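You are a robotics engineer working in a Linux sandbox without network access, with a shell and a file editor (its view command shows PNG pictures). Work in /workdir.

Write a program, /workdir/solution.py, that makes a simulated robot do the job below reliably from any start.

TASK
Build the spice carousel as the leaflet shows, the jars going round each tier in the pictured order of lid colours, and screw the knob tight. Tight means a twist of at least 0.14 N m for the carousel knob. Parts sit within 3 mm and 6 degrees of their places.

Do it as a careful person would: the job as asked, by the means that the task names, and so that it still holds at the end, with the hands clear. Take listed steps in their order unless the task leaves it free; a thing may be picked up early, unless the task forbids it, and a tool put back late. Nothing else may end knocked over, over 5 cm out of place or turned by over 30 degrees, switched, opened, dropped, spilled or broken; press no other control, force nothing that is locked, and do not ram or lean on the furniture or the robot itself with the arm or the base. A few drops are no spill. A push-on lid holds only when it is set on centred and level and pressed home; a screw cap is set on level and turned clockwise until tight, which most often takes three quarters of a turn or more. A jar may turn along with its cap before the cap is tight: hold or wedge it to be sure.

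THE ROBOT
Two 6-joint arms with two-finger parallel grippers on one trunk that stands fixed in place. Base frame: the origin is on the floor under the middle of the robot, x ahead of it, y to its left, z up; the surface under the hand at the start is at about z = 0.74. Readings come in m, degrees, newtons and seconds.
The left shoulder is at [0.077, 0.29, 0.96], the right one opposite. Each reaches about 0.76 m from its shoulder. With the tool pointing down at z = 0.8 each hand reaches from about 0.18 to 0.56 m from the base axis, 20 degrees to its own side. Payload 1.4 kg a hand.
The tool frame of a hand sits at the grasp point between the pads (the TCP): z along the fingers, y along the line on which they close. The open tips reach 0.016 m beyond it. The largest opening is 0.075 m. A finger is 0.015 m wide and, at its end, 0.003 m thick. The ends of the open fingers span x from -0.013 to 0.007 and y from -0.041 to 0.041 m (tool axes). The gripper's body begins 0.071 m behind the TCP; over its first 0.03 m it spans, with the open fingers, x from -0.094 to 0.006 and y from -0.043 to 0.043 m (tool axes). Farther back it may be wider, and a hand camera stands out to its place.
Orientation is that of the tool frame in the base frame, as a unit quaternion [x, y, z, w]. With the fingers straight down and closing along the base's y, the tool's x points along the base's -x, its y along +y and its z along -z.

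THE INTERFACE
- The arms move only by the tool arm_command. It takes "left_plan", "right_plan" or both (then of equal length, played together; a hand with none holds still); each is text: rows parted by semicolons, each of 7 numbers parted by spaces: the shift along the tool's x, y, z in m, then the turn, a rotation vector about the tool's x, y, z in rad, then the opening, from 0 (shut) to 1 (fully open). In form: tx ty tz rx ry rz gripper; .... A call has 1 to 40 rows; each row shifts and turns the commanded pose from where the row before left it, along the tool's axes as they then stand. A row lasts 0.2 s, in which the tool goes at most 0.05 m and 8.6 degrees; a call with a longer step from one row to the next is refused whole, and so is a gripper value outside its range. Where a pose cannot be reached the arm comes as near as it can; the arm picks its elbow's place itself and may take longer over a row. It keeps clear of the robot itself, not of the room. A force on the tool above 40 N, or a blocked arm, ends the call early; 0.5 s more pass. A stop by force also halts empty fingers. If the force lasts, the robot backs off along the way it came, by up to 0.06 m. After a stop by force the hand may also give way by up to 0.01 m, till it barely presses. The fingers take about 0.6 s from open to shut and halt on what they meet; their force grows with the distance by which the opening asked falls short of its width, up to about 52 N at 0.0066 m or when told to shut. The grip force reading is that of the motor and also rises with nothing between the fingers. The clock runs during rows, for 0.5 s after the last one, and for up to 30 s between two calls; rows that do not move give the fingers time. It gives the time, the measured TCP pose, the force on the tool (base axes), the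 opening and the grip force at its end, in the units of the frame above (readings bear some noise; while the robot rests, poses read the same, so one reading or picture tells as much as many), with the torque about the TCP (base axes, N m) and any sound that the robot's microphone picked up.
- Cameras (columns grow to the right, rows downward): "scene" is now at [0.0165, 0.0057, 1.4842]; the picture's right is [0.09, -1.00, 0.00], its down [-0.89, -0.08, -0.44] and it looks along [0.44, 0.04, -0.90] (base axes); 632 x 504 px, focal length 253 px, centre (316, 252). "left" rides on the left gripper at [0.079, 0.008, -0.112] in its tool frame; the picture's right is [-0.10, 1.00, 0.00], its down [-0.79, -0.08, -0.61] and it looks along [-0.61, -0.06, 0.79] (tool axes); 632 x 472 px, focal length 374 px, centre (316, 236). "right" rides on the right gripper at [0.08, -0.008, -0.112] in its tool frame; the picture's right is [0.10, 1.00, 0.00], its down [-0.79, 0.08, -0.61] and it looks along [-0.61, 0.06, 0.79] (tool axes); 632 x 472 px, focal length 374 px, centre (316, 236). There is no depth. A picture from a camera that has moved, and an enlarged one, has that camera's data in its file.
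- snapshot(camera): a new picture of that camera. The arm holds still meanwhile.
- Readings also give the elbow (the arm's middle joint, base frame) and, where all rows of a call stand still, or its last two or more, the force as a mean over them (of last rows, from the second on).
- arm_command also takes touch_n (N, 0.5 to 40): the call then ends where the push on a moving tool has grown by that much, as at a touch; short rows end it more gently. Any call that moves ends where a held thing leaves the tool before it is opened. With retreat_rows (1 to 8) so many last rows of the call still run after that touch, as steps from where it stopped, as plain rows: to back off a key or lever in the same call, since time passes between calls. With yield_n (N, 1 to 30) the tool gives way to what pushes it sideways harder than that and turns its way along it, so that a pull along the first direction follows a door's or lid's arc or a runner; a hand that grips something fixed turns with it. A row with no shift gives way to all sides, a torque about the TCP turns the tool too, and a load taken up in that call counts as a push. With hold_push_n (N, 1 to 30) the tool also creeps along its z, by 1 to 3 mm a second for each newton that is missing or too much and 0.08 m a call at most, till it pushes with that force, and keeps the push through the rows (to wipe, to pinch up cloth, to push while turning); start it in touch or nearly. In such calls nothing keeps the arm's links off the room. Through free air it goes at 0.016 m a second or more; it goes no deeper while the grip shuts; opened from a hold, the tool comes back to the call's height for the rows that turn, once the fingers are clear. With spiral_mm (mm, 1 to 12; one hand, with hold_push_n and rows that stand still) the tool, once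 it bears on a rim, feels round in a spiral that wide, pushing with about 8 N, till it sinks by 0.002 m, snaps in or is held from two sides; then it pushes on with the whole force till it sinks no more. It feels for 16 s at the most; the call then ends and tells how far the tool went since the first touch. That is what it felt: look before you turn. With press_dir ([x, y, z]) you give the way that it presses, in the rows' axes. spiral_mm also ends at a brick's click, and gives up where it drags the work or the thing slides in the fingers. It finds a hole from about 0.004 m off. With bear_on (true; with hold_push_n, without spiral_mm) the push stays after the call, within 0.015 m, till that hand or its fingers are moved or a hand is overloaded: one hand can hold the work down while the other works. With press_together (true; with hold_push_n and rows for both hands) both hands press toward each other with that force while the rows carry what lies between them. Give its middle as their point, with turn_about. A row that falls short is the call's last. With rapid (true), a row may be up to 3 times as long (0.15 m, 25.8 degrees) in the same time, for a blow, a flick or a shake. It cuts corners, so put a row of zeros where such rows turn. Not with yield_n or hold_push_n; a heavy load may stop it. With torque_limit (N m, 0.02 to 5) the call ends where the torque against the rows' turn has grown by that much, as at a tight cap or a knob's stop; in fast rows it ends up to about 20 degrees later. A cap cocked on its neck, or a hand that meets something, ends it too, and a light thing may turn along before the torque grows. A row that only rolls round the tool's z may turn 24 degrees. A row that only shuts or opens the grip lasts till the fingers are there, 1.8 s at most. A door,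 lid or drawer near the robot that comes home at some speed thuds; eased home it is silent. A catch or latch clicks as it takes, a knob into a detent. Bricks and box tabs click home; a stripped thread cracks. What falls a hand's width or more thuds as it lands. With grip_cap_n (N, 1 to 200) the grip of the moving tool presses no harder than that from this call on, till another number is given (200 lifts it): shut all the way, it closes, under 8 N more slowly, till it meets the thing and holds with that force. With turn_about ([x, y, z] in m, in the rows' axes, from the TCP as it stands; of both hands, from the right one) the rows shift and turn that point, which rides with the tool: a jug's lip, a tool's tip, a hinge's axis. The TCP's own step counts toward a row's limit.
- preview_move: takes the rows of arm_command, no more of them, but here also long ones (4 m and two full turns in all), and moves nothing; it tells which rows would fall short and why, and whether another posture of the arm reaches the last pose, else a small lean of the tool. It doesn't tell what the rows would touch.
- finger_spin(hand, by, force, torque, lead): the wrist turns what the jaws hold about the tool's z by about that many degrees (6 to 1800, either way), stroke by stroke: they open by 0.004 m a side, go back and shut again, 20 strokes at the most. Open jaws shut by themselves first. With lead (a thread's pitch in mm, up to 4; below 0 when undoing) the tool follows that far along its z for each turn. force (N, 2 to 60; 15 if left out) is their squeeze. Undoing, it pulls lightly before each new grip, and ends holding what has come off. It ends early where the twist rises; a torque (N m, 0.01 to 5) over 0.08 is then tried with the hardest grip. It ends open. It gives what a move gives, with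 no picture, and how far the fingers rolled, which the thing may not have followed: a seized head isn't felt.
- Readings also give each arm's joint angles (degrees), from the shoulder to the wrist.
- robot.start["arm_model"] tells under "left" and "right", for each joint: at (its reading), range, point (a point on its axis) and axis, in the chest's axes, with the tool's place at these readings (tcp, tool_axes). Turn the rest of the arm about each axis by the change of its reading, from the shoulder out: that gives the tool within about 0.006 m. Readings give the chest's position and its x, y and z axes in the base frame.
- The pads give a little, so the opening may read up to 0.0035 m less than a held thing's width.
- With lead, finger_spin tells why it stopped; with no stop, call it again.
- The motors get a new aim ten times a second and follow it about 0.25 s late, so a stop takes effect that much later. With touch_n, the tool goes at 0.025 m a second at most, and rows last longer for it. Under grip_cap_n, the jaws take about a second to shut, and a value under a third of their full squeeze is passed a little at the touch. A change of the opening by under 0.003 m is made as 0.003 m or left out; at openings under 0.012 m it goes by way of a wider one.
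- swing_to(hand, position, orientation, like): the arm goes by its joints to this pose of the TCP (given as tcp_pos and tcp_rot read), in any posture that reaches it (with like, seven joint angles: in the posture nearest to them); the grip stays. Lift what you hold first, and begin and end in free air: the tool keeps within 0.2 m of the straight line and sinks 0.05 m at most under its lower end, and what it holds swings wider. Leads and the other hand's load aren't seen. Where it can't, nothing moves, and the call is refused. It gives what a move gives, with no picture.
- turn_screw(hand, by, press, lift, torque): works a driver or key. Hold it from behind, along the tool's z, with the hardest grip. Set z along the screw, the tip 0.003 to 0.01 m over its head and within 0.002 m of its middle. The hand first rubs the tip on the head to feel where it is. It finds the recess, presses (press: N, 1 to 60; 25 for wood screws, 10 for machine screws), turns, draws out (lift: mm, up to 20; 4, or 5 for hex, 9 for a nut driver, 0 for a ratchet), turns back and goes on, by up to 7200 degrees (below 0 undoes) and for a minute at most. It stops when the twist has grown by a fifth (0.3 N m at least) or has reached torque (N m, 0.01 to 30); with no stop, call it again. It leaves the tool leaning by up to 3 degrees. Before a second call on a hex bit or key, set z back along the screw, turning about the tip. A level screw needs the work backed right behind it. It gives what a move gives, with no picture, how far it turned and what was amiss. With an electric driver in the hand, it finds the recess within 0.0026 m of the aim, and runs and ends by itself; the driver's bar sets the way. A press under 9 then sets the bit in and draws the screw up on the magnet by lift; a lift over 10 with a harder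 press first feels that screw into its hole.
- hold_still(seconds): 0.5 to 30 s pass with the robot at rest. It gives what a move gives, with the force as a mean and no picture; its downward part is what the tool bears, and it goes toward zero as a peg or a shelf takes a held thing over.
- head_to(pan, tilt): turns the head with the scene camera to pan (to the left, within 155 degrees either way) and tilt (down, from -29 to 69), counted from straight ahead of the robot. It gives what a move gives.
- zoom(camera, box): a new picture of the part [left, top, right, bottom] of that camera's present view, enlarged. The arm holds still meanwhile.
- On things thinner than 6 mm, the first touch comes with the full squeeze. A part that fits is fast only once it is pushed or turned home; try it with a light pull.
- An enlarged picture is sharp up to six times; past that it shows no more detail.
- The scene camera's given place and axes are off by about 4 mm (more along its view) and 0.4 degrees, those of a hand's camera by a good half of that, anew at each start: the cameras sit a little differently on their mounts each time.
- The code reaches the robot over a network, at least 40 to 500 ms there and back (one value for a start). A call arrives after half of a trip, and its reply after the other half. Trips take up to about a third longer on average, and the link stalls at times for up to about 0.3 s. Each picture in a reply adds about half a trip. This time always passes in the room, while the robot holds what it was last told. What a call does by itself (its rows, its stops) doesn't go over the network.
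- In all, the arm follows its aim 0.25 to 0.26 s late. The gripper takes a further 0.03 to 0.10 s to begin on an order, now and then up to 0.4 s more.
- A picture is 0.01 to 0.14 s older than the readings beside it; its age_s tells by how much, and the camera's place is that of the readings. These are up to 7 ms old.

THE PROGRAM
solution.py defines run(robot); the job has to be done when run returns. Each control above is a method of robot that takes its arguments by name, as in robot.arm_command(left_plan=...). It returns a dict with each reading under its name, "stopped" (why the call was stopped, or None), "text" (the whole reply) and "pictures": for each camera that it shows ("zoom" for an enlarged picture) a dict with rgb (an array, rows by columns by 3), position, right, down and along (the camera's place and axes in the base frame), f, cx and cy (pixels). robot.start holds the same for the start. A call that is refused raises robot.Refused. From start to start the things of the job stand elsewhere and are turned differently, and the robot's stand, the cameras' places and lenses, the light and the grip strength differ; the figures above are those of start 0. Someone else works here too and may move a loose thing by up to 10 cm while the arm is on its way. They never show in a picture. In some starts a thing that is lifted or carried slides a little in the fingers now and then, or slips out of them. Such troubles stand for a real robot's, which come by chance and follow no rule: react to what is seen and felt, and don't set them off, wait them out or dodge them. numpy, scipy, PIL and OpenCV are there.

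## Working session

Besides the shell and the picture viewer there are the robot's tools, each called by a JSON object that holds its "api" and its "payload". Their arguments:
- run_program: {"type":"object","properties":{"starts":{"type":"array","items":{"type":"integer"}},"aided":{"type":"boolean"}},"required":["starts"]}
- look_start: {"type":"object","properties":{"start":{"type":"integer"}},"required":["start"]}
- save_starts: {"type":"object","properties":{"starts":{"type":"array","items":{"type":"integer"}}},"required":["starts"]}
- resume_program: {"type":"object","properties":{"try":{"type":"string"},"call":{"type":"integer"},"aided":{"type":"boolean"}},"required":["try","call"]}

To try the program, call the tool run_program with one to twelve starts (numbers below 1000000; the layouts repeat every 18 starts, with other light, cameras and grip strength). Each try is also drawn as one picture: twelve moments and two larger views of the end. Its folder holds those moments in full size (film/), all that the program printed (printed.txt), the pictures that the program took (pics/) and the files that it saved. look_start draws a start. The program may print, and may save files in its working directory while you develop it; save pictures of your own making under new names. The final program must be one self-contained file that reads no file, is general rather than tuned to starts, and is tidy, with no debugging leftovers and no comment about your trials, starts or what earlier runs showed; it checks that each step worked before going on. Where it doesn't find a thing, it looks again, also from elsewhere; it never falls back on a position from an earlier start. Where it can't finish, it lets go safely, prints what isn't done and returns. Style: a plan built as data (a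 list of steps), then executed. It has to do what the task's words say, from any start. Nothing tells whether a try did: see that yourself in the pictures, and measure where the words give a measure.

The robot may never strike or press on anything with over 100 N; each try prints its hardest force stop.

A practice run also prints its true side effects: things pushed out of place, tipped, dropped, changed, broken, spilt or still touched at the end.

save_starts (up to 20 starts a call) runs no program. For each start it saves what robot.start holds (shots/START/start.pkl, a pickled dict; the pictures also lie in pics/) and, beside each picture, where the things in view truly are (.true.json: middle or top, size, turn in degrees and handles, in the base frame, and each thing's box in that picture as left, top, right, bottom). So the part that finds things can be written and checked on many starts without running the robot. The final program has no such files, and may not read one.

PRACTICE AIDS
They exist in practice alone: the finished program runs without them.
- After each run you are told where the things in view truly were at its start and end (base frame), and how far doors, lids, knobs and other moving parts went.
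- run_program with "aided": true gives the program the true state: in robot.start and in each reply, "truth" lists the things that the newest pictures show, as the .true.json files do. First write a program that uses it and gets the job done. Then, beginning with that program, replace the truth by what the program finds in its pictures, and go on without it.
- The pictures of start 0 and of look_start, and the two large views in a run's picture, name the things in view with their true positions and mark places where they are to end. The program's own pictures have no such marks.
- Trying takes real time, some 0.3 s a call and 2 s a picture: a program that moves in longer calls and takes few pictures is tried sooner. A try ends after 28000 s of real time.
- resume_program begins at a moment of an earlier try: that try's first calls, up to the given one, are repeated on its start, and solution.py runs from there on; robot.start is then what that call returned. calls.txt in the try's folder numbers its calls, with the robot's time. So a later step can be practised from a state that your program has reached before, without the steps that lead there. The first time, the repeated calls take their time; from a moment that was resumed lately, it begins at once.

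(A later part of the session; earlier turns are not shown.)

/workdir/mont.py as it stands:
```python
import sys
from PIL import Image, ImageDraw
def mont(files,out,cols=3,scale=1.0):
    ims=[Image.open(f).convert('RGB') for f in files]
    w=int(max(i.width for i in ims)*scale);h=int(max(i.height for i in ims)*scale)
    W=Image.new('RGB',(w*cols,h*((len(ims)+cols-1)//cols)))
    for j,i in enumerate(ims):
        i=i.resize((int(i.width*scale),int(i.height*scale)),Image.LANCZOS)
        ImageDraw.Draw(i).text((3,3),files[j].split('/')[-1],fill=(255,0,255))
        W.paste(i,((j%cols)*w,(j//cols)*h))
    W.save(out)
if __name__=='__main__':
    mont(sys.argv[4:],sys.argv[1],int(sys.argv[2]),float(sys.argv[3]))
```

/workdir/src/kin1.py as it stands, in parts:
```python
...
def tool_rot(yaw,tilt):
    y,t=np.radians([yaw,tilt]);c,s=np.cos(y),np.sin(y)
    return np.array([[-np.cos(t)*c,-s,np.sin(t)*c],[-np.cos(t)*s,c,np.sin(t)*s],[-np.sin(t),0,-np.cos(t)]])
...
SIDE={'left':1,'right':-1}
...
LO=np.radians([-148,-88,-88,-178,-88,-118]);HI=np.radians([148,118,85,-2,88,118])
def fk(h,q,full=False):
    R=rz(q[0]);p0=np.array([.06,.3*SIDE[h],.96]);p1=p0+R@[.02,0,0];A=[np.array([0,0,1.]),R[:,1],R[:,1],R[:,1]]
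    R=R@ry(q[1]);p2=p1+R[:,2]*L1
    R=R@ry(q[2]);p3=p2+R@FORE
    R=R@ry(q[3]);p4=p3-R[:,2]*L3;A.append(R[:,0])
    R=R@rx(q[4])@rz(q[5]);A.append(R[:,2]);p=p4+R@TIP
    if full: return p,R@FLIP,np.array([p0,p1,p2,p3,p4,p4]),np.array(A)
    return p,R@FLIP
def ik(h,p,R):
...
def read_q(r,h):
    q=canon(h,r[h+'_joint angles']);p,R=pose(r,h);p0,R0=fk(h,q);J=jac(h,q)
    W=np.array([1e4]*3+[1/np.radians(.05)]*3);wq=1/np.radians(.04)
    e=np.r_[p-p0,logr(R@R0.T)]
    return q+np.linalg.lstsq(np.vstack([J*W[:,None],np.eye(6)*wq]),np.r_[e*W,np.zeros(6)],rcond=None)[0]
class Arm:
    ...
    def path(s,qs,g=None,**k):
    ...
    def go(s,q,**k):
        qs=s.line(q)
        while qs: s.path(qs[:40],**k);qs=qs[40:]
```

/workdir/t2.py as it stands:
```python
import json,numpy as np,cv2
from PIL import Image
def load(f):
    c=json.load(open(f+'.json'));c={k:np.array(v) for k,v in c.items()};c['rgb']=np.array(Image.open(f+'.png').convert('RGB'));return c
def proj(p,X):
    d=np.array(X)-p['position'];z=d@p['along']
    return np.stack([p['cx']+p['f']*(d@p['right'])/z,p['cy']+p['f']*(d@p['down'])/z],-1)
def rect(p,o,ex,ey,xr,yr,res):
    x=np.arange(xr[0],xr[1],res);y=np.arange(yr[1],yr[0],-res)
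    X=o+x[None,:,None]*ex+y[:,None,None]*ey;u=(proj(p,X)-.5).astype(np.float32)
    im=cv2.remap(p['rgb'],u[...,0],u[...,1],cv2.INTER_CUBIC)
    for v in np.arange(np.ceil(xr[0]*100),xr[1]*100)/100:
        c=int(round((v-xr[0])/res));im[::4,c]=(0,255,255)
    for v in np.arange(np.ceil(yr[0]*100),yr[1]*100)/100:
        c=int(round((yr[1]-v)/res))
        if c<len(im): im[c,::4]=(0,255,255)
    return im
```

```bash
cd /workdir && cat t6.py && cat t8.py && cat t10.py
```

```text
exec(open('t4.py').read().replace("if __name__=='__main__'","if 0"))
LID={'chili':(.93,.26,.25),'paprika':(1.22,.71,.24),'turmeric':(1.2,1.1,.22),'cumin':(.65,.42,.32),'garlic':(1.2,1.24,1.3),'mint':(.23,.87,.92),'thyme':(.3,.51,1.04),'sumac':(.61,.37,.88),'pepper':(.28,.27,.28),'oregano':(.35,.78,.38),'sage':(.8,.84,.93),'ginger':(1.2,.8,1.0)}
def hulls(w):
    out=[]
    for s in (1,-1):
        f=np.array([(7,0,16),(7,3,16),(-8,0,16),(-8,3,16),(-13,0,9),(7,0,-72),(7,26,-72),(7,24,-54),(-94,0,-60),(-94,0,-72),(-94,24,-72)])/1000
        out.append((f+[0,w/2,0])*[1,s,1])
    out.append(np.array([(x,y,z) for x in(7,-94) for y in (-43,43) for z in (-63,-95)])/1000)
    return out
def mask(v,p,R,w):
    for H in hulls(w): cv2.fillConvexPoly(v.free,cv2.convexHull(v.project(p+H@R.T).astype(np.int32)),0)
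    v.free=cv2.erode(v.free,np.ones((21,21),np.uint8),borderValue=0)
def coarse(v):
    c=v.rgb.reshape(-1,3).astype(float)[v.free.ravel()>0];c=c[(c.min(1)>80)&(np.ptp(c,axis=1)<45)];tab=np.median(c,0)
    img=v.img/tab
    X=[];C=[]
    for t in things:
        if t.kind=='jar' and t.name.split()[0] not in('garlic','sage'):
            for a in np.arange(6): X.append(t.pos+[.016*np.cos(a*1.047),.016*np.sin(a*1.047),.066]);C.append(LID[t.name.split()[0]])
        if t.kind=='foot':
            for a in np.arange(12): X.append(t.pos+[.07*np.cos(a*.523),.07*np.sin(a*.523),.008]);C.append((.27,.27,.28))
        if t.kind=='tier':
            for a in np.arange(12): X.append(t.pos+[.075*np.cos(a*.523),.075*np.sin(a*.523),.008]);C.append((.75,.6,.35))
    X=np.array(X);C=np.array(C);g=np.radians(np.arange(-8,8.1,.8));W=np.stack(np.meshgrid(g,g,g),-1).reshape(-1,3)
    Rs=Rot.from_rotvec(W).as_matrix();piv=v.pos+[0,0,.1]
    d=np.einsum('nj,kji->kni',X-piv,Rs)+piv
    u=v.project(d);c=v.sample(u,img.astype(np.float32));fr=cv2.remap(v.free,u[...,0].astype(np.float32),u[...,1].astype(np.float32),cv2.INTER_NEAREST)
    dl=np.log((c+.1)/(C+.1));m=dl.mean(-1,keepdims=True);s=(np.exp(-.5*(((dl-m)**2).sum(-1)/.2**2+m[...,0]**2/.3**2))-.3)*fr
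    k=s.sum(1).argmax();v.pos=piv+Rs[k]@(v.pos-piv);v.rot=Rs[k]@v.rot
out=[];ims=[]
for l in log:
    if l['h'] not in SIDE: continue
    h=l['h'];v=View(l['pic']);p,R=fk(h,l['q']);mask(v,p,R,l['r'][h+'_width']);pr,Rr=v.pos.copy(),v.rot.copy()
    coarse(v)
    for reach,sg in ((25,[12,12,8,8,5,5]),(12,[5,4,3,3,2]),(6,[2,1.5,1.5,1])):
        E=[Edges(v,t,things,reach) for t in things if (t.pos-v.pos)@v.rot[:,2]>0];H=solve(E,[([v],[0,1,2,3,4,5])],sg,1e3)
    w=np.concatenate([e.match(1.)[1] for e in E if e.n]+[[0]])
    print(h,np.degrees(l['q']).round(0),(v.pos-pr)*1000,np.degrees(logr(v.rot@Rr.T)),len(w),'%.2f'%(w>.15).mean())
    out.append(dict(h=h,q=l['q'],qc=l.get('qc'),pr=pr,Rr=Rr,p=v.pos,R=v.rot,H=H,good=(w>.15).mean(),n=len(w),v=v,E=E))
    im=draw(v,E,1);im[v.free==0]//=2;ims.append(im)
pickle.dump(([{k:x for k,x in o.items() if k not in 'vE'} for o in out]),open('/tmp/pnp.pkl','wb'))
Image.fromarray(np.vstack([np.hstack(ims[i:i+3]) for i in (1,28)])).save('/tmp/a.png')
exec(open('src/kin1.py').read())
from scipy.optimize import least_squares
out=pickle.load(open('/tmp/pnp.pkl','rb'))
for h in ('right','left'):
    O=[o for o in out if o['h']==h and o['good']>.8 and o['qc'] is not None]
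    def feats(o):
        p,R,P,A=fk(h,o['q'],True)
        cm=[(P[1]+P[2])/2,(P[2]+P[3])/2,(P[3]+P[4])/2,p-R[:,2]*.11-R[:,0]*.044];m=[1.2,1.0,.8,.9];first=[1,2,3,5]
        tau=np.array([sum(A[j]@np.cross(c-P[j],[0,0,-9.8*mm]) for c,mm,f in zip(cm,m,first) if j<=f) for j in range(6)])
        return tau,np.tanh((o['qc']-o['q'])/np.radians(.3))
    for use in ('','g','b','gb','gbs','gbt'):
        def res(x,show=False):
            r=[]
            for o in O:
                tau,sg=feats(o);p0,R0=fk(h,o['q'])
                q=o['q']+x[:6]+('g' in use)*x[12:18]*tau+('b' in use)*x[18:24]*sg+('s' in use)*x[24:30]*o['q']
                p,R=fk(h,q);cp=p+R@(R0.T@(o['pr']-p0)+x[6:9]);cR=R@rv(x[9:12])@R0.T@o['Rr']
                if 't' in use: cp=cp+x[24:27]+np.cross(x[27:30],cp-[.06,.3*SIDE[h],.96]);cR=rv(x[27:30])@cR
                e=np.r_[o['p']-cp,logr(o['R']@cR.T)];tip=e[:3]+np.cross(e[3:],p-cp)
                r.append(np.r_[tip/.0005,e[3:]/np.radians(.12)])
            if show: return np.array(r)*np.r_[[.5]*3,[.12]*3]
            return np.r_[np.ravel(r),x/np.r_[[.05]*6,[.002]*3,[.004]*3,[.005]*6,[.01]*6,[.01]*6]]
        x=least_squares(res,np.zeros(30)).x;r=res(x,True)
        print(h,use,'rms',r.std(0));
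        if use in('gb','gbs','gbt'): print('   off',np.degrees(x[:6]),x[6:9]*1000,np.degrees(x[9:12]),'g',np.degrees(x[12:18]),'b',np.degrees(x[18:24]),x[24:])
    for i,(o,e) in enumerate(zip(O,r)): print(np.degrees(o['q']).round(1),np.degrees(o['qc']-o['q']).round(1),e.round(2),o['n'])
exec(open('src/kin1.py').read());exec(open('src/vis0.py').read())
from PIL import Image
from t2 import load
from scipy.optimize import least_squares
log,truth=pickle.load(open('runs/007_start7/log.pkl','rb'))
def fix(v): v.pos=v.pos+np.array([-0.8,2.2,2.4])/1000;v.rot=rv(np.radians([.07,.386,.283]))@v.rot;return v
v=fix(View(load('runs/003_start7/pics/002_zoom')))
def corners(x):
    R=rz(x[2])@ry(x[3]);return np.array([x[0],x[1],x[6]])+np.array([[0,x[4]/2,x[5]],[0,-x[4]/2,x[5]],[0,-x[4]/2,0],[0,x[4]/2,0]])@R.T
s=least_squares(lambda x:np.r_[(v.project(corners(x))-[(41,42),(585,102),(483,475),(23,409)]).ravel(),(x[6]-.742)*1e4],[.68,0,0,.5,.44,.32,.74]);print(s.x,np.degrees(s.x[2:4]),s.fun)
x=s.x;R=rz(x[2])@ry(x[3]);a=np.arange(.23,-.23,-.0005);b=np.arange(.35,-.01,-.0005)
leaf=v.sample(v.project(np.array([x[0],x[1],x[6]])+a[None,:,None]*R[:,1]+b[:,None,None]*R[:,2])).astype(np.uint8)
Image.fromarray(leaf).save('/tmp/leaf.png')
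def box(xs,ys,zs): return np.array([(x,y,z) for x in xs for y in ys for z in zs])/1000
def hulls(w):
    out=[]
    for s in (1,-1):
        f=np.array([(7,0,16),(7,3,16),(-8,0,16),(-8,3,16),(-13,0,9),(7,0,-72),(7,26,-72),(7,24,-54),(-94,0,-60),(-94,0,-72),(-94,24,-72)])/1000
        out.append((f+[0,w/2,0])*[1,s,1])
    out.append(box((7,-94),(-43,43),(-63,-101)))
    out.append(box((70,100),(-20,6),(-135,-108)))
    a=np.arange(12)*np.pi/6
    out.append(np.array([(-44+32*np.cos(t),32*np.sin(t),z) for t in a for z in (-100,-200)])/1000)
    return out
ims=[]
for l in log:
    if l['h']=='grip':
        v=fix(View(l['pic']));q=l['q']+np.radians([0.236,-1.392,1.464,-2.246,-0.782,0.58]);p,R,P,A=fk('right',q,True);p=p+R@[-.002,-.001,-.003]
        im=(255*(v.rgb/255.)**.55).astype(np.uint8)
        for H in hulls(.075*l['g']): cv2.polylines(im,[cv2.convexHull(v.project(p+H@R.T).astype(np.int32))],True,(0,255,0))
        for X in P[1:5]: cv2.circle(im,tuple(v.project(X).astype(int)),int(.05*v.f/((X-v.pos)@v.rot[:,2])),(255,0,255))
        ims.append(im)
out=pickle.load(open('/tmp/pnp.pkl','rb'))
for h,i in(('right',5),('left',1)):
    o=[o for o in out if o['h']==h][i];l=[l for l in log if l['h']==h][i];v=View(l['pic']);v.pos,v.rot=o['p'],o['R'];im=(255*(v.rgb/255.)**.45).astype(np.uint8)
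    for z,xx,c in((.893,.155,(0,255,0)),(.85,.165,(255,0,0))):
        X=np.c_[np.full(80,xx),np.linspace(-.41,.41,80),np.full(80,z)];X=X[(X-v.pos)@v.rot[:,2]>.02]
        for u in v.project(X): cv2.circle(im,tuple(u.astype(int)),2,c,-1)
    ims.append(np.pad(im,((0,32),(0,0),(0,0))))
Image.fromarray(np.vstack([np.hstack([ims[k] for k in r]) for r in((2,3,4),(5,6,7))])).save('/tmp/a.png')
```

View /workdir/start0/pics/000_scene.png

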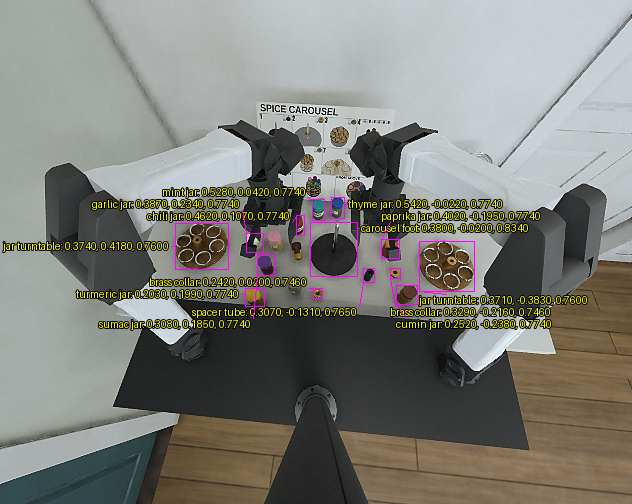

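```bash
cd /workdir && cat shots/7/pics/000_scene.true.json | head -c 2500; echo; cat exp/e4.py; cat exp/e5.py; ls runs/007_start7 runs/007_start7/pics | head -40; cat t2.py
```

```text
{"time_s": 0.0, "things": [{"name": "carousel foot", "centre": [0.48, 0.03, 0.834], "size": [0.152, 0.152, 0.187], "yaw": -90.0, "tilt": 0, "foot_top_z": [0.74, 0.927], "box": [302, 211, 349, 268]}, {"name": "jar turntable", "centre": [0.499, 0.446, 0.76], "size": [0.17, 0.17, 0.04], "yaw": 92.0, "tilt": 0, "foot_top_z": [0.74, 0.78], "box": [177, 210, 229, 253]}, {"name": "brass collar", "centre": [0.563, 0.198, 0.746], "size": [0.028, 0.027, 0.012], "yaw": 49.0, "tilt": 0, "foot_top_z": [0.74, 0.752], "box": [275, 218, 283, 226]}, {"name": "jar turntable", "centre": [0.526, -0.363, 0.76], "size": [0.17, 0.17, 0.04], "yaw": 79.0, "tilt": 0, "foot_top_z": [0.74, 0.78], "box": [420, 224, 474, 270]}, {"name": "brass collar", "centre": [0.404, 0.152, 0.746], "size": [0.028, 0.027, 0.012], "yaw": -171.0, "tilt": 0, "foot_top_z": [0.74, 0.752], "box": [280, 259, 289, 269]}, {"name": "spacer tube", "centre": [0.345, 0.272, 0.765], "size": [0.024, 0.023, 0.05], "yaw": -142.0, "tilt": 0, "foot_top_z": [0.74, 0.79], "box": [235, 267, 247, 282]}, {"name": "chili jar", "centre": [0.44, 0.28, 0.774], "size": [0.04, 0.04, 0.068], "yaw": -4.0, "tilt": 0, "foot_top_z": [0.74, 0.808], "box": [236, 235, 254, 256]}, {"name": "paprika jar", "centre": [0.451, -0.189, 0.774], "size": [0.04, 0.04, 0.068], "yaw": -111.0, "tilt": 0, "foot_top_z": [0.74, 0.808], "box": [388, 246, 406, 268]}, {"name": "turmeric jar", "centre": [0.426, 0.217, 0.774], "size": [0.04, 0.04, 0.068], "yaw": -169.0, "tilt": 0, "foot_top_z": [0.74, 0.808], "box": [256, 240, 272, 262]}, {"name": "cumin jar", "centre": [0.607, -0.051, 0.774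], "size": [0.04, 0.04, 0.068], "yaw": 1.0, "tilt": 0, "foot_top_z": [0.74, 0.808], "box": [346, 202, 360, 223]}, {"name": "pepper jar", "centre": [0.328, -0.1, 0.774], "size": [0.04, 0.04, 0.068], "yaw": 32.0, "tilt": 0, "foot_top_z": [0.74, 0.808], "box": [358, 280, 376, 302]}, {"name": "garlic jar", "centre": [0.493, 0.165, 0.774], "size": [0.04, 0.04, 0.068], "yaw": -7.0, "tilt": 0, "foot_top_z": [0.74, 0.808], "box": [277, 224, 291, 246]}, {"name": "oregano jar", "centre": [0.291, -0.251, 0.774], "size": [0.04, 0.04, 0.068], "yaw": -61.0, "tilt": 0, "foot_top_z": [0.74, 0.808], "box": [411, 298, 433, 320]}, {"name": "mint jar", "centre": [0.69, 0.249, 0.774], "size": [0.04, 0.04, 0.068], "yaw": 59.0, "tilt": 0, "foot_top_z": [0.74, 0.808], "box": [263, 177, 277, 198]}, {"name": "thyme jar", "centre": [0.564, -0.153, 0.774], "size": [0.04, 0.04, 0.068], "yaw": -157.0, 
def proj(p, X):
    d=np.array(X)-p['position']
    return np.array([p['cx']+p['f']*d@p['right']/(d@p['along']), p['cy']+p['f']*d@p['down']/(d@p['along'])])
def run(robot):
  log=[];rng=np.random.default_rng(1);sc=robot.start['pictures']['scene']
  for x in [.3,.47,.64]:
    for y in [.4,.2,0,-.2,-.4]:
        u=proj(sc,[x,y,.77]);log.append(dict(h='scene',pic=robot.zoom(camera='scene',box=[u[0]-52,u[1]-42,u[0]+53,u[1]+42])['pictures']['zoom']))
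  for h in ['right','left']:
    a=Arm(robot,h);D=np.degrees;s=SIDE[h];home=a.q.copy()
    a.go(ik(h,np.array([.33,s*.3,1.0]),tool_rot(0,20)))
    n=0
    while n<(16 if h=='right' else 10):
        p=np.array([rng.uniform(.25,.52),s*rng.uniform(.13,.33),rng.uniform(.9,1.0)]);yaw=-s*rng.uniform(-40,110);tilt=rng.uniform(-10,35)
        if np.hypot(p[0]-.48,p[1]-.03)<.2 and p[2]<.98: continue
        q=ik(h,p,tool_rot(yaw,tilt))
        if q is None or (q<LO+.08).any() or (q>HI-.08).any(): continue
        if min(fk(h,x)[0][2] for x in a.line(q))<.88: continue
        n+=1
        for k in range(2 if n%3==0 else 1):
            if n%3==0: a.go(q+(2*k-1)*.06*np.array([1,1,-1,1,1,1]))
            a.go(q);a.path([q]*2)
            log.append(dict(h=h,q=a.q,qc=a.qc,r={k:v for k,v in a.r.items() if k!='truth'},pic=robot.snapshot(camera=h)['pictures'][h]))
    if h=='right':
        a.go(ik(h,np.array([.33,s*.3,1.0]),tool_rot(0,20)))
        for p,yaw,tilt,g in [([.36,-.1,1.1],0,64,1),([.36,-.1,1.1],0,64,.3),([.36,-.1,1.1],60,85,1),([.36,-.1,1.1],90,50,1),([.3,-.1,1.0],90,0,1),([.3,-.1,1.0],0,0,.5)]:
            q=ik(h,np.array(p),tool_rot(yaw,tilt));a.g=g;a.go(q);a.path([q]*3)
            P,R=fk(h,a.q);u=proj(sc,P-R[:,2]*.09)
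            log.append(dict(h='grip',q=a.q,g=g,pic=robot.zoom(camera='scene',box=[u[0]-100,u[1]-80,u[0]+100,u[1]+80])['pictures']['zoom']))
            log.append(dict(h=h,g=g,q=a.q,qc=a.qc,r={k:v for k,v in a.r.items() if k!='truth'},pic=robot.snapshot(camera=h)['pictures'][h]))
    a.go(home)
  pickle.dump((log,robot.start['truth']),open('log.pkl','wb'))
def run(robot):
  log=[];sc=robot.start['pictures']['scene']
  h='right';a=Arm(robot,h)
  a.go(ik(h,np.array([.33,-.3,1.0]),tool_rot(0,20)))
  def shot(boxes):
      log.append(dict(h=h,q=a.q,pic=robot.snapshot(camera=h)['pictures'][h]))
      for b in boxes: log.append(dict(h=h,q=a.q,pic=robot.zoom(camera=h,box=b)['pictures']['zoom']))
  a.go(ik(h,np.array([.42,-.04,1.0]),tool_rot(50,50)))
  a.go(ik(h,np.array([.45,-.01,.93]),tool_rot(50,50)));shot([[200,0,440,180],[200,100,440,280]])
  a.go(ik(h,np.array([.42,-.04,1.0]),tool_rot(50,30)))
  a.go(ik(h,np.array([.33,-.05,.9]),tool_rot(90,0)))
  a.go(ik(h,np.array([.32,-.02,.83]),tool_rot(90,0)));shot([[200,0,440,180],[200,100,440,280]])
  a.go(ik(h,np.array([.33,-.05,.9]),tool_rot(90,0)))
  for g in [1,.6,.3,0]:
      a.path([a.qc]*5,g=g);shot([[190,120,440,300]]);log[-1]['w']=log[-2]['w']=a.r[h+'_width']
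  pickle.dump((log,robot.start['truth']),open('log.pkl','wb'))
runs/007_start7:
calls.txt
film
film.png
log.pkl
pics
printed.txt
solution.py

runs/007_start7/pics:
000_left.json
000_left.png
000_right.json
000_right.png
000_scene.json
000_scene.png
001_zoom.json
001_zoom.png
002_zoom.json
002_zoom.png
003_zoom.json
003_zoom.png
004_zoom.json
004_zoom.png
005_zoom.json
005_zoom.png
006_zoom.json
006_zoom.png
007_zoom.json
007_zoom.png
008_zoom.json
008_zoom.png
009_zoom.json
009_zoom.png
010_zoom.json
010_zoom.png
011_zoom.json
011_zoom.png
012_zoom.json
012_zoom.png
import json,numpy as np,cv2
from PIL import Image
def load(f):
    c=json.load(open(f+'.json'));c={k:np.array(v) for k,v in c.items()};c['rgb']=np.array(Image.open(f+'.png').convert('RGB'));return c
def proj(p,X):
    d=np.array(X)-p['position'];z=d@p['along']
    return np.stack([p['cx']+p['f']*(d@p['right'])/z,p['cy']+p['f']*(d@p['down'])/z],-1)
def rect(p,o,ex,ey,xr,yr,res):
    x=np.arange(xr[0],xr[1],res);y=np.arange(yr[1],yr[0],-res)
    X=o+x[None,:,None]*ex+y[:,None,None]*ey;u=(proj(p,X)-.5).astype(np.float32)
    im=cv2.remap(p['rgb'],u[...,0],u[...,1],cv2.INTER_CUBIC)
    for v in np.arange(np.ceil(xr[0]*100),xr[1]*100)/100:
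        c=int(round((v-xr[0])/res));im[::4,c]=(0,255,255)
    for v in np.arange(np.ceil(yr[0]*100),yr[1]*100)/100:
        c=int(round((yr[1]-v)/res))
        if c<len(im): im[c,::4]=(0,255,255)
    return im
```

```bash
cd /workdir && cat exp/e3.py; cat runs/006_start7/printed.txt | head -70; python3 - <<'E'
import json,glob
seen={}
for k in range(18):
    for c in ('scene','left','right'):
        for t in json.load(open(f'shots/{k}/pics/000_{c}.true.json'))['things']:
            n=t['name']
            if n not in seen: seen[n]=t;print(k,c,{a:b for a,b in t.items() if a!='box'})
E
```

```text
def run(robot):
  for h in ['right']:
    a=Arm(robot,h);D=np.degrees
    q0=ik(h,np.array([.42,SIDE[h]*.25,.97]),tool_rot(0,20))
    a.go(q0);print('go',D(a.q-q0))
    sg=np.array([1,1,-1,1,1,1])
    band=np.radians([.45,1.35,1.2,1.0,.8,.75])
    for n in [1,2]:
      for k in [.8,1.0,1.2,1.4,1.6,1.8,2.0]:
        out=[]
        for s in [1,1,-1,-1]:
            q=a.q.copy()
            a.path([q]*2+[q+s*sg*band*k]*n+[q]*2)
            out.append(' '.join('%5.2f'%v for v in D(a.q-q)*sg))
        print(n,k,' | '.join(out))
    for k in range(4):
        q0=ik(h,np.array([.42+.03*k,SIDE[h]*(.25-.1*(k%2)),.97-.05*(k%2)]),tool_rot(20*k-30,20+3*k))
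        a.go(q0);print('go',D(a.q-q0))
        for per in [2,4]:
            a.go(q0+.03*sg);a.go(q0)
            amp=band*sg*(2.2 if per==2 else 1.6)
            a.path([q0+amp*(1-i/45)*(1 if i%per<per/2 else -1) for i in range(30)]+[q0]*2,rapid=True);print('dither',per,D(a.q-q0),(fk(h,a.q)[0]-fk(h,q0)[0])*1000)
        for s in [1,1,1,-1,-1,-1]:
            a.path([q0-s*sg*band*x for x in [1,2,3,3,2,1,0,-.8,-.8,-.8,0]]);print('approach',s,D(a.q-q0),(fk(h,a.q)[0]-fk(h,q0)[0])*1000)
go [-0.223 -0.937  1.131  1.011  0.943  1.07 ]
1 0.8 -0.05 -0.06 -0.02  0.00  0.09  0.01 |  0.02  0.00  0.00 -0.00  0.01 -0.01 | -0.02 -0.01 -0.01  0.01 -0.04 -0.03 |  0.01  0.01  0.01 -0.01  0.00 -0.00
1 1.0  0.06 -0.01 -0.01  0.00  0.02  0.02 |  0.00  0.00 -0.00  0.00  0.00  0.00 | -0.03 -0.01 -0.06 -0.03 -0.02  0.01 |  0.00 -0.01 -0.02  0.01  0.00 -0.00
1 1.2 -0.05  0.00  0.00 -0.01  0.03  0.02 | -0.11 -0.01  0.01  0.00  0.02  0.05 |  0.08 -0.05 -0.17  0.04 -0.05 -0.09 |  0.03  0.01 -0.09 -0.00  0.01  0.03
1 1.4  0.00  0.11  0.01  0.16  0.02  0.05 | -0.03  0.17  0.08  0.20  0.01  0.01 |  0.04 -0.11 -0.30 -0.12 -0.04 -0.07 |  0.07 -0.10 -0.31 -0.09 -0.00 -0.03
1 1.6 -0.08  0.40  0.22  0.39 -0.01  0.03 |  0.02  0.49  0.32  0.39  0.03  0.03 |  0.01 -0.06 -0.35 -0.17 -0.09 -0.05 | -0.03  0.00 -0.02  0.00  0.05  0.01
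1 1.8  0.11  0.46  0.32  0.41  0.02 -0.00 |  0.17  0.27  0.02  0.20  0.01  0.08 | -0.00 -0.07 -0.44 -0.21 -0.01 -0.06 | -0.11 -0.05 -0.29 -0.13 -0.02  0.06
1 2.0 -0.12  0.66  0.43  0.52  0.28  0.20 |  0.06  0.36 -0.00  0.22  0.09  0.11 |  0.02 -0.19 -0.39 -0.09 -0.26 -0.16 | -0.08 -0.39 -0.84 -0.39 -0.16 -0.12
2 0.8  0.07 -0.03 -0.04 -0.02 -0.05  0.08 | -0.03  0.15  0.01  0.02 -0.01  0.02 |  0.01 -0.00 -0.00  0.00 -0.07 -0.06 |  0.02 -0.02 -0.04 -0.03  0.01 -0.01
2 1.0 -0.03  0.09  0.05  0.02  0.07  0.07 |  0.01  0.23  0.05  0.04  0.02  0.10 |  0.08 -0.02 -0.04 -0.04 -0.08 -0.09 | -0.07  0.01 -0.00 -0.01  0.01  0.03
2 1.2  0.03  0.41  0.03  0.28  0.05  0.05 |  0.02  0.69  0.22  0.27 -0.00 -0.01 |  0.05 -0.12 -0.71 -0.33 -0.04 -0.09 |  0.02 -0.11 -0.48 -0.22 -0.03 -0.01
2 1.4 -0.06  0.52 -0.01  0.28  0.26  0.23 | -0.08  0.68  0.19  0.41  0.23  0.08 |  0.01  0.02 -0.31 -0.20 -0.28 -0.27 |  0.11  0.01 -0.18 -0.14 -0.22 -0.20
2 1.6  0.25  0.98  0.54  0.62  0.21  0.08 |  0.14  1.22  0.66  0.60  0.34  0.23 |  0.08 -0.32 -0.73 -0.46 -0.33 -0.24 | -0.18 -0.34 -0.86 -0.54 -0.21 -0.23
2 1.8  0.05  1.30  0.70  0.65  0.21  0.22 |  0.04  1.07  0.42  0.50  0.27  0.34 | -0.20 -0.68 -1.08 -0.40 -0.27 -0.33 | -0.11 -0.61 -0.98 -0.50 -0.27 -0.31
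2 2.0  0.13  1.64  1.04  0.88  0.59  0.50 |  0.03  1.54  0.92  0.77  0.59  0.40 |  0.01 -0.95 -1.36 -0.89 -0.48 -0.59 |  0.03 -0.97 -1.00 -0.59 -0.65 -0.69
go [-0.384  1.214  1.209 -0.754  0.827  0.697]
dither 2 [ 0.038  0.13   0.543 -0.095  0.267  0.13 ] [-2.115  0.607 -3.451]
dither 4 [-0.069  0.274  0.285 -0.088 -0.039  0.026] [-0.745 -0.697 -2.996]
approach 1 [ 0.011  0.169  0.408 -0.186 -0.328 -0.269] [-0.706 -0.861 -2.869]
approach 1 [-0.014 -0.056  0.782 -0.459 -0.234 -0.255] [-1.23  -0.835 -3.244]
approach 1 [ 0.007 -0.146  0.716 -0.472 -0.23  -0.375] [-0.875 -0.56  -2.377]
approach -1 [ 0.092  0.475 -0.073  0.012  0.317  0.261] [ 0.014  1.379 -2.54 ]
approach -1 [ 0.241  0.29   0.294 -0.091  0.239  0.244] [-1.251  1.903 -3.179]
approach -1 [-0.123  0.351 -0.049  0.18   0.245  0.198] [-0.566 -0.273 -1.999]
go [ 0.036 -1.19   1.195  0.965  0.121 -0.992]
dither 2 [ 0.022  0.358  0.238 -0.059  0.34   0.139] [-1.543  0.507 -3.725]
dither 4 [-0.067  0.292  0.076  0.043  0.15   0.1  ] [-0.704 -0.419 -2.479]
approach 1 [-0.113 -0.25   0.862 -0.449 -0.082 -0.494] [-1.594 -1.476 -2.315]
approach 1 [ 0.008 -0.038  0.333 -0.18  -0.355 -0.155] [-0.424 -1.132 -1.226]
approach 1 [-0.018 -0.182  0.424 -0.134 -0.239 -0.265] [-0.959 -1.115 -0.751]
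approach -1 [ 0.134  0.51   0.4   -0.052  0.125  0.253] [-2.502  0.222 -5.556]
approach -1 [-0.16   0.638 -0.041  0.17   0.506  0.427] [-1.08  -0.41  -4.446]
approach -1 [0.053 0.5   0.011 0.271 0.242 0.189] [-1.854  0.266 -3.777]
go [-0.123  1.087  1.162 -0.871 -0.847 -0.691]
dither 2 [-0.008  0.596  0.408 -0.096  0.161  0.247] [-1.273  0.077 -6.324]
dither 4 [-0.001  0.298  0.155  0.144 -0.062  0.159] [-1.148 -0.438 -3.111]
approach 1 [-0.135 -0.209  0.485  0.046 -0.224 -0.253] [-2.086 -1.695 -1.275]
approach 1 [-0.141 -0.118  0.372  0.047 -0.225 -0.25 ] [-1.6   -1.689 -1.294]
approach 1 [-0.247 -0.192  0.342  0.076 -0.138 -0.044] [-1.518 -2.373 -0.637]
approach -1 [-0.133  0.21   0.034  0.213  0.094  0.299] [-0.857 -1.041 -1.9  ]
approach -1 [-0.206 -0.042  0.401  0.111  0.156  0.555] [-1.937 -1.716 -2.044]
approach -1 [-0.074  0.613 -0.407  0.584  0.066  0.28 ] [-0.516 -0.63  -2.715]
go [-0.281 -1.448  1.506  0.879 -0.784 -0.731]
dither 2 [-0.026  0.144  0.573 -0.043  0.205  0.263] [-2.558 -0.607 -4.295]
dither 4 [-0.117  0.091  0.269  0.079  0.049  0.061] [-1.301 -1.32  -2.341]
approach 1 [-0.305 -0.343  0.686 -0.14   0.096 -0.033] [-1.646 -2.822 -0.983]
approach 1 [-0.242 -0.278  0.374  0.043 -0.001 -0.216] [-1.123 -2.27   0.02 ]
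approach 1 [-0.146 -0.771  1.004 -0.611 -0.135 -0.353] [-1.294 -1.796  1.191]
approach -1 [-0.044  0.6   -0.108  0.406  0.099  0.228] [-1.392 -0.696 -4.65 ]
approach -1 [ 0.086  0.596 -0.087  0.308 -0.012  0.245] [-1.339  0.102 -4.631]
approach -1 [-0.01   0.591 -0.013  0.302  0.319  0.292] [-1.693  0.13  -4.952]
0 scene {'name': 'carousel foot', 'centre': [0.38, -0.02, 0.834], 'size': [0.152, 0.152, 0.187], 'yaw': -90.0, 'tilt': 0, 'foot_top_z': [0.74, 0.927]}
0 scene {'name': 'jar turntable', 'centre': [0.374, 0.418, 0.76], 'size': [0.17, 0.17, 0.04], 'yaw': 56.0, 'tilt': 0, 'foot_top_z': [0.74, 0.78]}
0 scene {'name': 'brass collar', 'centre': [0.242, 0.02, 0.746], 'size': [0.028, 0.027, 0.012], 'yaw': 66.0, 'tilt': 0, 'foot_top_z': [0.74, 0.752]}
0 scene {'name': 'spacer tube', 'centre': [0.307, -0.131, 0.765], 'size': [0.024, 0.023, 0.05], 'yaw': 77.0, 'tilt': 0, 'foot_top_z': [0.74, 0.79]}
0 scene {'name': 'chili jar', 'centre': [0.462, 0.107, 0.774], 'size': [0.04, 0.04, 0.068], 'yaw': -83.0, 'tilt': 0, 'foot_top_z': [0.74, 0.808]}
0 scene {'name': 'paprika jar', 'centre': [0.402, -0.195, 0.774], 'size': [0.04, 0.04, 0.068], 'yaw': -13.0, 'tilt': 0, 'foot_top_z': [0.74, 0.808]}
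0 scene {'name': 'turmeric jar', 'centre': [0.203, 0.199, 0.774], 'size': [0.04, 0.04, 0.068], 'yaw': -167.0, 'tilt': 0, 'foot_top_z': [0.74, 0.808]}
0 scene {'name': 'cumin jar', 'centre': [0.252, -0.238, 0.774], 'size': [0.04, 0.04, 0.068], 'yaw': 90.0, 'tilt': 0, 'foot_top_z': [0.74, 0.808]}
0 scene {'name': 'pepper jar', 'centre': [0.549, -0.243, 0.774], 'size': [0.04, 0.04, 0.068], 'yaw': 37.0, 'tilt': 0, 'foot_top_z': [0.74, 0.808]}
0 scene {'name': 'garlic jar', 'centre': [0.387, 0.234, 0.774], 'size': [0.04, 0.04, 0.068], 'yaw': -83.0, 'tilt': 0, 'foot_top_z': [0.74, 0.808]}
0 scene {'name': 'oregano jar', 'centre': [0.5, -0.166, 0.774], 'size': [0.04, 0.04, 0.068], 'yaw': 14.0, 'tilt': 0, 'foot_top_z': [0.74, 0.808]}
0 scene {'name': 'mint jar', 'centre': [0.528, 0.042, 0.774], 'size': [0.04, 0.04, 0.068], 'yaw': -103.0, 'tilt': 0, 'foot_top_z': [0.74, 0.808]}
0 scene {'name': 'thyme jar', 'centre': [0.542, -0.022, 0.774], 'size': [0.04, 0.04, 0.068], 'yaw': -164.0, 'tilt': 0, 'foot_top_z': [0.74, 0.808]}
0 scene {'name': 'sumac jar', 'centre': [0.308, 0.185, 0.774], 'size': [0.04, 0.04, 0.068], 'yaw': 95.0, 'tilt': 0, 'foot_top_z': [0.74, 0.808]}
```

{"api": "save_starts", "payload": {"starts": [25,43,27,45]}}

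```text
shots/25: start.pkl, pics/000_scene.true.json, pics/000_right.true.json, pics/000_left.true.json
shots/43: start.pkl, pics/000_scene.true.json, pics/000_right.true.json, pics/000_left.true.json
shots/27: start.pkl, pics/000_scene.true.json, pics/000_right.true.json, pics/000_left.true.json
shots/45: start.pkl, pics/000_scene.true.json, pics/000_right.true.json, pics/000_left.true.json
```

```bash
cd /workdir && python3 - <<'E'
import json,glob,pickle
for k in (7,25,43,9,27,45):
    T=json.load(open(f'shots/{k}/pics/000_scene.true.json'))['things']
    s=pickle.load(open(f'shots/{k}/start.pkl','rb'))
    print(k,[(t['name'].split()[0],t['centre'][:3]) for t in T[:6]],s['left_tcp_pos'],s['right_tcp_pos'],s['pictures']['scene']['f'],s['pictures']['left']['f'],s['pictures']['right']['f'])
print(s.keys())
import numpy as np
print(np.array([np.r_[(s:=pickle.load(open(f'shots/{k}/start.pkl','rb')))['left_tcp_pos'],s['right_tcp_pos']] for k in range(18)]).round(3))
for k in range(18):
  for c in ('scene','left','right'):
    for t in json.load(open(f'shots/{k}/pics/000_{c}.true.json'))['things']:
        if t['name'].split()[-1] not in('jar','turntable','collar','tube','foot'): print(k,c,t)
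E
python3 mont.py /tmp/a.png 3 1 $(ls runs/008_start7/pics/*.png | sed -n '4,9p')
```

```text
7 [('carousel', [0.48, 0.03, 0.834]), ('jar', [0.499, 0.446, 0.76]), ('brass', [0.563, 0.198, 0.746]), ('jar', [0.526, -0.363, 0.76]), ('brass', [0.404, 0.152, 0.746]), ('spacer', [0.345, 0.272, 0.765])] [0.2343, 0.4946, 0.9863] [0.2842, -0.4237, 0.9575] 269.3 374.1 374.1
25 [('carousel', [0.48, 0.03, 0.834]), ('jar', [0.499, 0.446, 0.76]), ('brass', [0.563, 0.198, 0.746]), ('jar', [0.526, -0.363, 0.76]), ('brass', [0.404, 0.152, 0.746]), ('spacer', [0.345, 0.272, 0.765])] [0.352, 0.1831, 0.9611] [0.2881, -0.4261, 0.9982] 257.6 374.1 374.1
43 [('carousel', [0.48, 0.03, 0.834]), ('jar', [0.499, 0.446, 0.76]), ('brass', [0.563, 0.198, 0.746]), ('jar', [0.526, -0.363, 0.76]), ('brass', [0.404, 0.152, 0.746]), ('spacer', [0.345, 0.272, 0.765])] [0.3437, 0.191, 0.9594] [0.2842, -0.4237, 0.9572] 288.9 374.1 374.1
9 [('carousel', [0.377, -0.076, 0.834]), ('jar', [0.379, 0.358, 0.76]), ('brass', [0.184, 0.061, 0.746]), ('jar', [0.383, -0.432, 0.76]), ('brass', [0.323, -0.189, 0.746]), ('spacer', [0.488, 0.038, 0.765])] [0.267, 0.0476, 0.9632] [0.3432, -0.2905, 0.9602] 286.0 374.1 374.1
27 [('carousel', [0.377, -0.076, 0.834]), ('jar', [0.379, 0.358, 0.76]), ('jar', [0.383, -0.432, 0.76]), ('brass', [0.323, -0.189, 0.746]), ('spacer', [0.488, 0.038, 0.765]), ('chili', [0.331, 0.127, 0.774])] [0.2719, 0.0299, 0.9623] [0.3108, -0.2441, 0.9932] 256.5 374.1 374.1
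45 [('carousel', [0.377, -0.076, 0.834]), ('jar', [0.379, 0.358, 0.76]), ('brass', [0.184, 0.061, 0.746]), ('jar', [0.383, -0.432, 0.76]), ('brass', [0.323, -0.189, 0.746]), ('spacer', [0.488, 0.038, 0.765])] [0.2969, 0.4049, 0.9804] [0.3288, -0.218, 0.96] 294.7 374.1 374.1
dict_keys(['stopped', 'text', 'time_s', 'left_tcp_pos', 'left_tcp_rot', 'left_wrist_force', 'left_torque', 'left_width', 'left_finger_force', 'left_joint angles', 'left_elbow', 'right_tcp_pos', 'right_tcp_rot', 'right_wrist_force', 'right_torque', 'right_width', 'right_finger_force', 'right_joint angles', 'right_elbow', 'chest position', 'chest axes', 'head pan, tilt', 'pictures', 'arm_model'])
[[ 0.306  0.137  0.96   0.315 -0.11   0.96 ]
 [ 0.322  0.229  0.988  0.308 -0.122  0.96 ]
 [ 0.279  0.433  0.958  0.331 -0.217  0.959]
 [ 0.317  0.109  0.96   0.315 -0.238  0.99 ]
 [ 0.306  0.132  1.014  0.292 -0.158  0.997]
 [ 0.339  0.201  0.96   0.275 -0.437  0.956]
 [ 0.28   0.186  1.005  0.323 -0.083  0.961]
 [ 0.234  0.495  0.986  0.284 -0.424  0.958]
 [ 0.298  0.549  0.961  0.312 -0.115  0.961]
 [ 0.267  0.048  0.963  0.343 -0.29   0.96 ]
 [ 0.274  0.007  0.964  0.325 -0.328  0.96 ]
 [ 0.281  0.184  1.022  0.28  -0.434  0.957]
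 [ 0.346  0.18   0.961  0.269 -0.455  0.992]
 [ 0.258  0.091  0.989  0.296 -0.55   0.961]
 [ 0.296  0.404  0.957  0.317 -0.236  1.02 ]
 [ 0.369  0.301  0.96   0.266 -0.054  1.009]
 [ 0.295  0.406  0.984  0.31  -0.243  0.985]
 [ 0.332  0.212  0.959  0.291 -0.419  0.957]]
```

View /tmp/a.png

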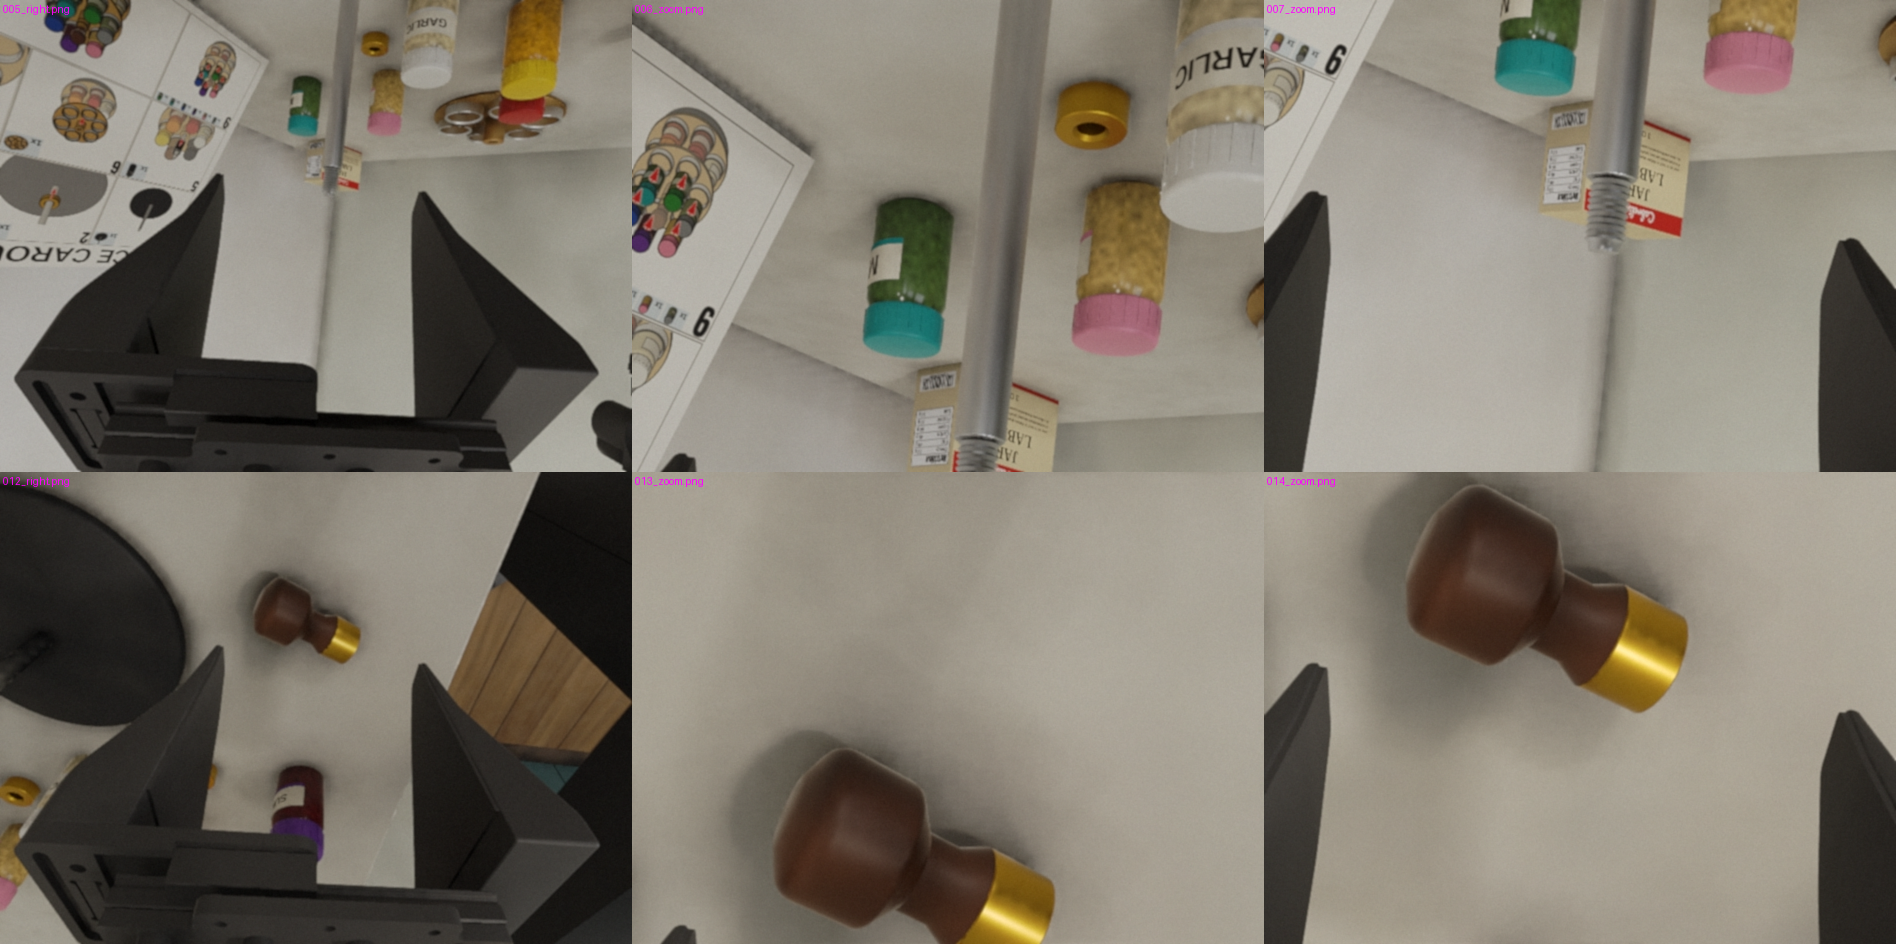

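```bash
cd /workdir && cat > exp/e6.py <<'E'
def proj(p, X):
    d=np.array(X)-p['position']
    return np.stack([p['cx']+p['f']*(d@p['right'])/(d@p['along']), p['cy']+p['f']*(d@p['down'])/(d@p['along'])],-1)
def run(robot):
  log=[];D=np.degrees;A={h:Arm(robot,h) for h in SIDE}
  band=np.radians([.45,1.35,1.2,1.0,.8,.75])*[1,1,-1,1,1,1]
  def dither(a):
      q0=a.qc.copy();e0=D(a.q-q0)
      a.path([q0+band*1.6*(1-i/36)*(1 if i%4<2 else -1) for i in range(24)]+[q0]*2,rapid=True);print(a.h,'before',e0,'dither',D(a.q-q0),(fk(a.h,a.q)[0]-fk(a.h,q0)[0])*1000)
  for h,a in A.items():
    p,R=fk(h,a.q);park=np.radians([72*SIDE[h],-10,10,-5,0,0])
    mid=park.copy();mid[0]=a.q[0]
    a.go(mid);a.go(park);dither(a)
    p,R=fk(h,park)
    try:
        a.r=robot.swing_to(hand=h,position=list(p),orientation=list(Rot.from_matrix(R).as_quat()));print(a.r['text'][:200].replace('\n',' | '));a.q=read_q(a.r,h);dither(a)
    except robot.Refused as e: print('refused',e)
  r=robot.head_to(pan=0,tilt=60);print(r['head pan, tilt'],list(r['pictures']))
  sc=robot.snapshot(camera='scene')['pictures']['scene'];log.append(dict(h='whole',pic=sc))
  u=proj(sc,[(x,y,z) for x in(.16,.8) for y in (-.64,.64) for z in (.74,.81)]);lo=np.floor(u.min(0));hi=u.max(0);print(lo,hi,sc['f'])
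  n=np.ceil((hi-lo)/[158,126]).astype(int);lo=np.round((lo+hi-n*[158,126])/2).clip(0)
  for j in range(n[1]):
    for i in range(n[0]):
        b=lo+[158*i,126*j];log.append(dict(h='scene',ij=(i,j),pic=robot.zoom(camera='scene',box=[b[0],b[1],b[0]+158,b[1]+126])['pictures']['zoom']))
  for h,a in A.items():
    s=SIDE[h];park=a.qc.copy()
    for p,yaw,tilt in [([.36,.3*s,1.03],0,15),([.27,.12*s,1.02],-140*s,0),([.27,.3*s,.97],-100*s,-15)]:
        q=ik(h,np.array(p),tool_rot(yaw,tilt));q=np.clip(q,LO+.03,HI-.03);a.go(q);a.path([q]*2)
        log.append(dict(h=h,q=a.q,qc=a.qc,r={k:v for k,v in a.r.items() if k not in('truth','pictures')},pic=robot.snapshot(camera=h)['pictures'][h]))
    if h=='left': a.go(park)
  pickle.dump((log,robot.start.get('truth')),open('log.pkl','wb'))
E
cat src/kin1.py exp/e6.py > solution.py; python3 - <<'E'
exec(open('/workdir/src/kin1.py').read())
for h in SIDE:
    s=SIDE[h]
    for p,yaw,tilt in [([.36,.3*s,1.03],0,15),([.27,.12*s,1.02],-140*s,0),([.27,.3*s,.97],-100*s,-15)]: print(np.degrees(ik(h,np.array(p),tool_rot(yaw,tilt))))
    print(fk(h,np.radians([72*SIDE[h],-10,10,-5,0,0]))[0])
E
```

```text
[  0.      2.83   -0.461 -17.369  -0.      0.   ]
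[-49.755   0.709   4.773  -5.482  -0.    -90.245]
[-23.349 -11.768  31.296 -15.988  14.586 -76.197]
[0.121 0.487 1.037]
[  0.      2.83   -0.461 -17.369  -0.      0.   ]
[49.755  0.709  4.773 -5.482 -0.    90.245]
[ 23.349 -11.768  31.296 -15.988 -14.586  76.197]
[ 0.121 -0.487  1.037]
```

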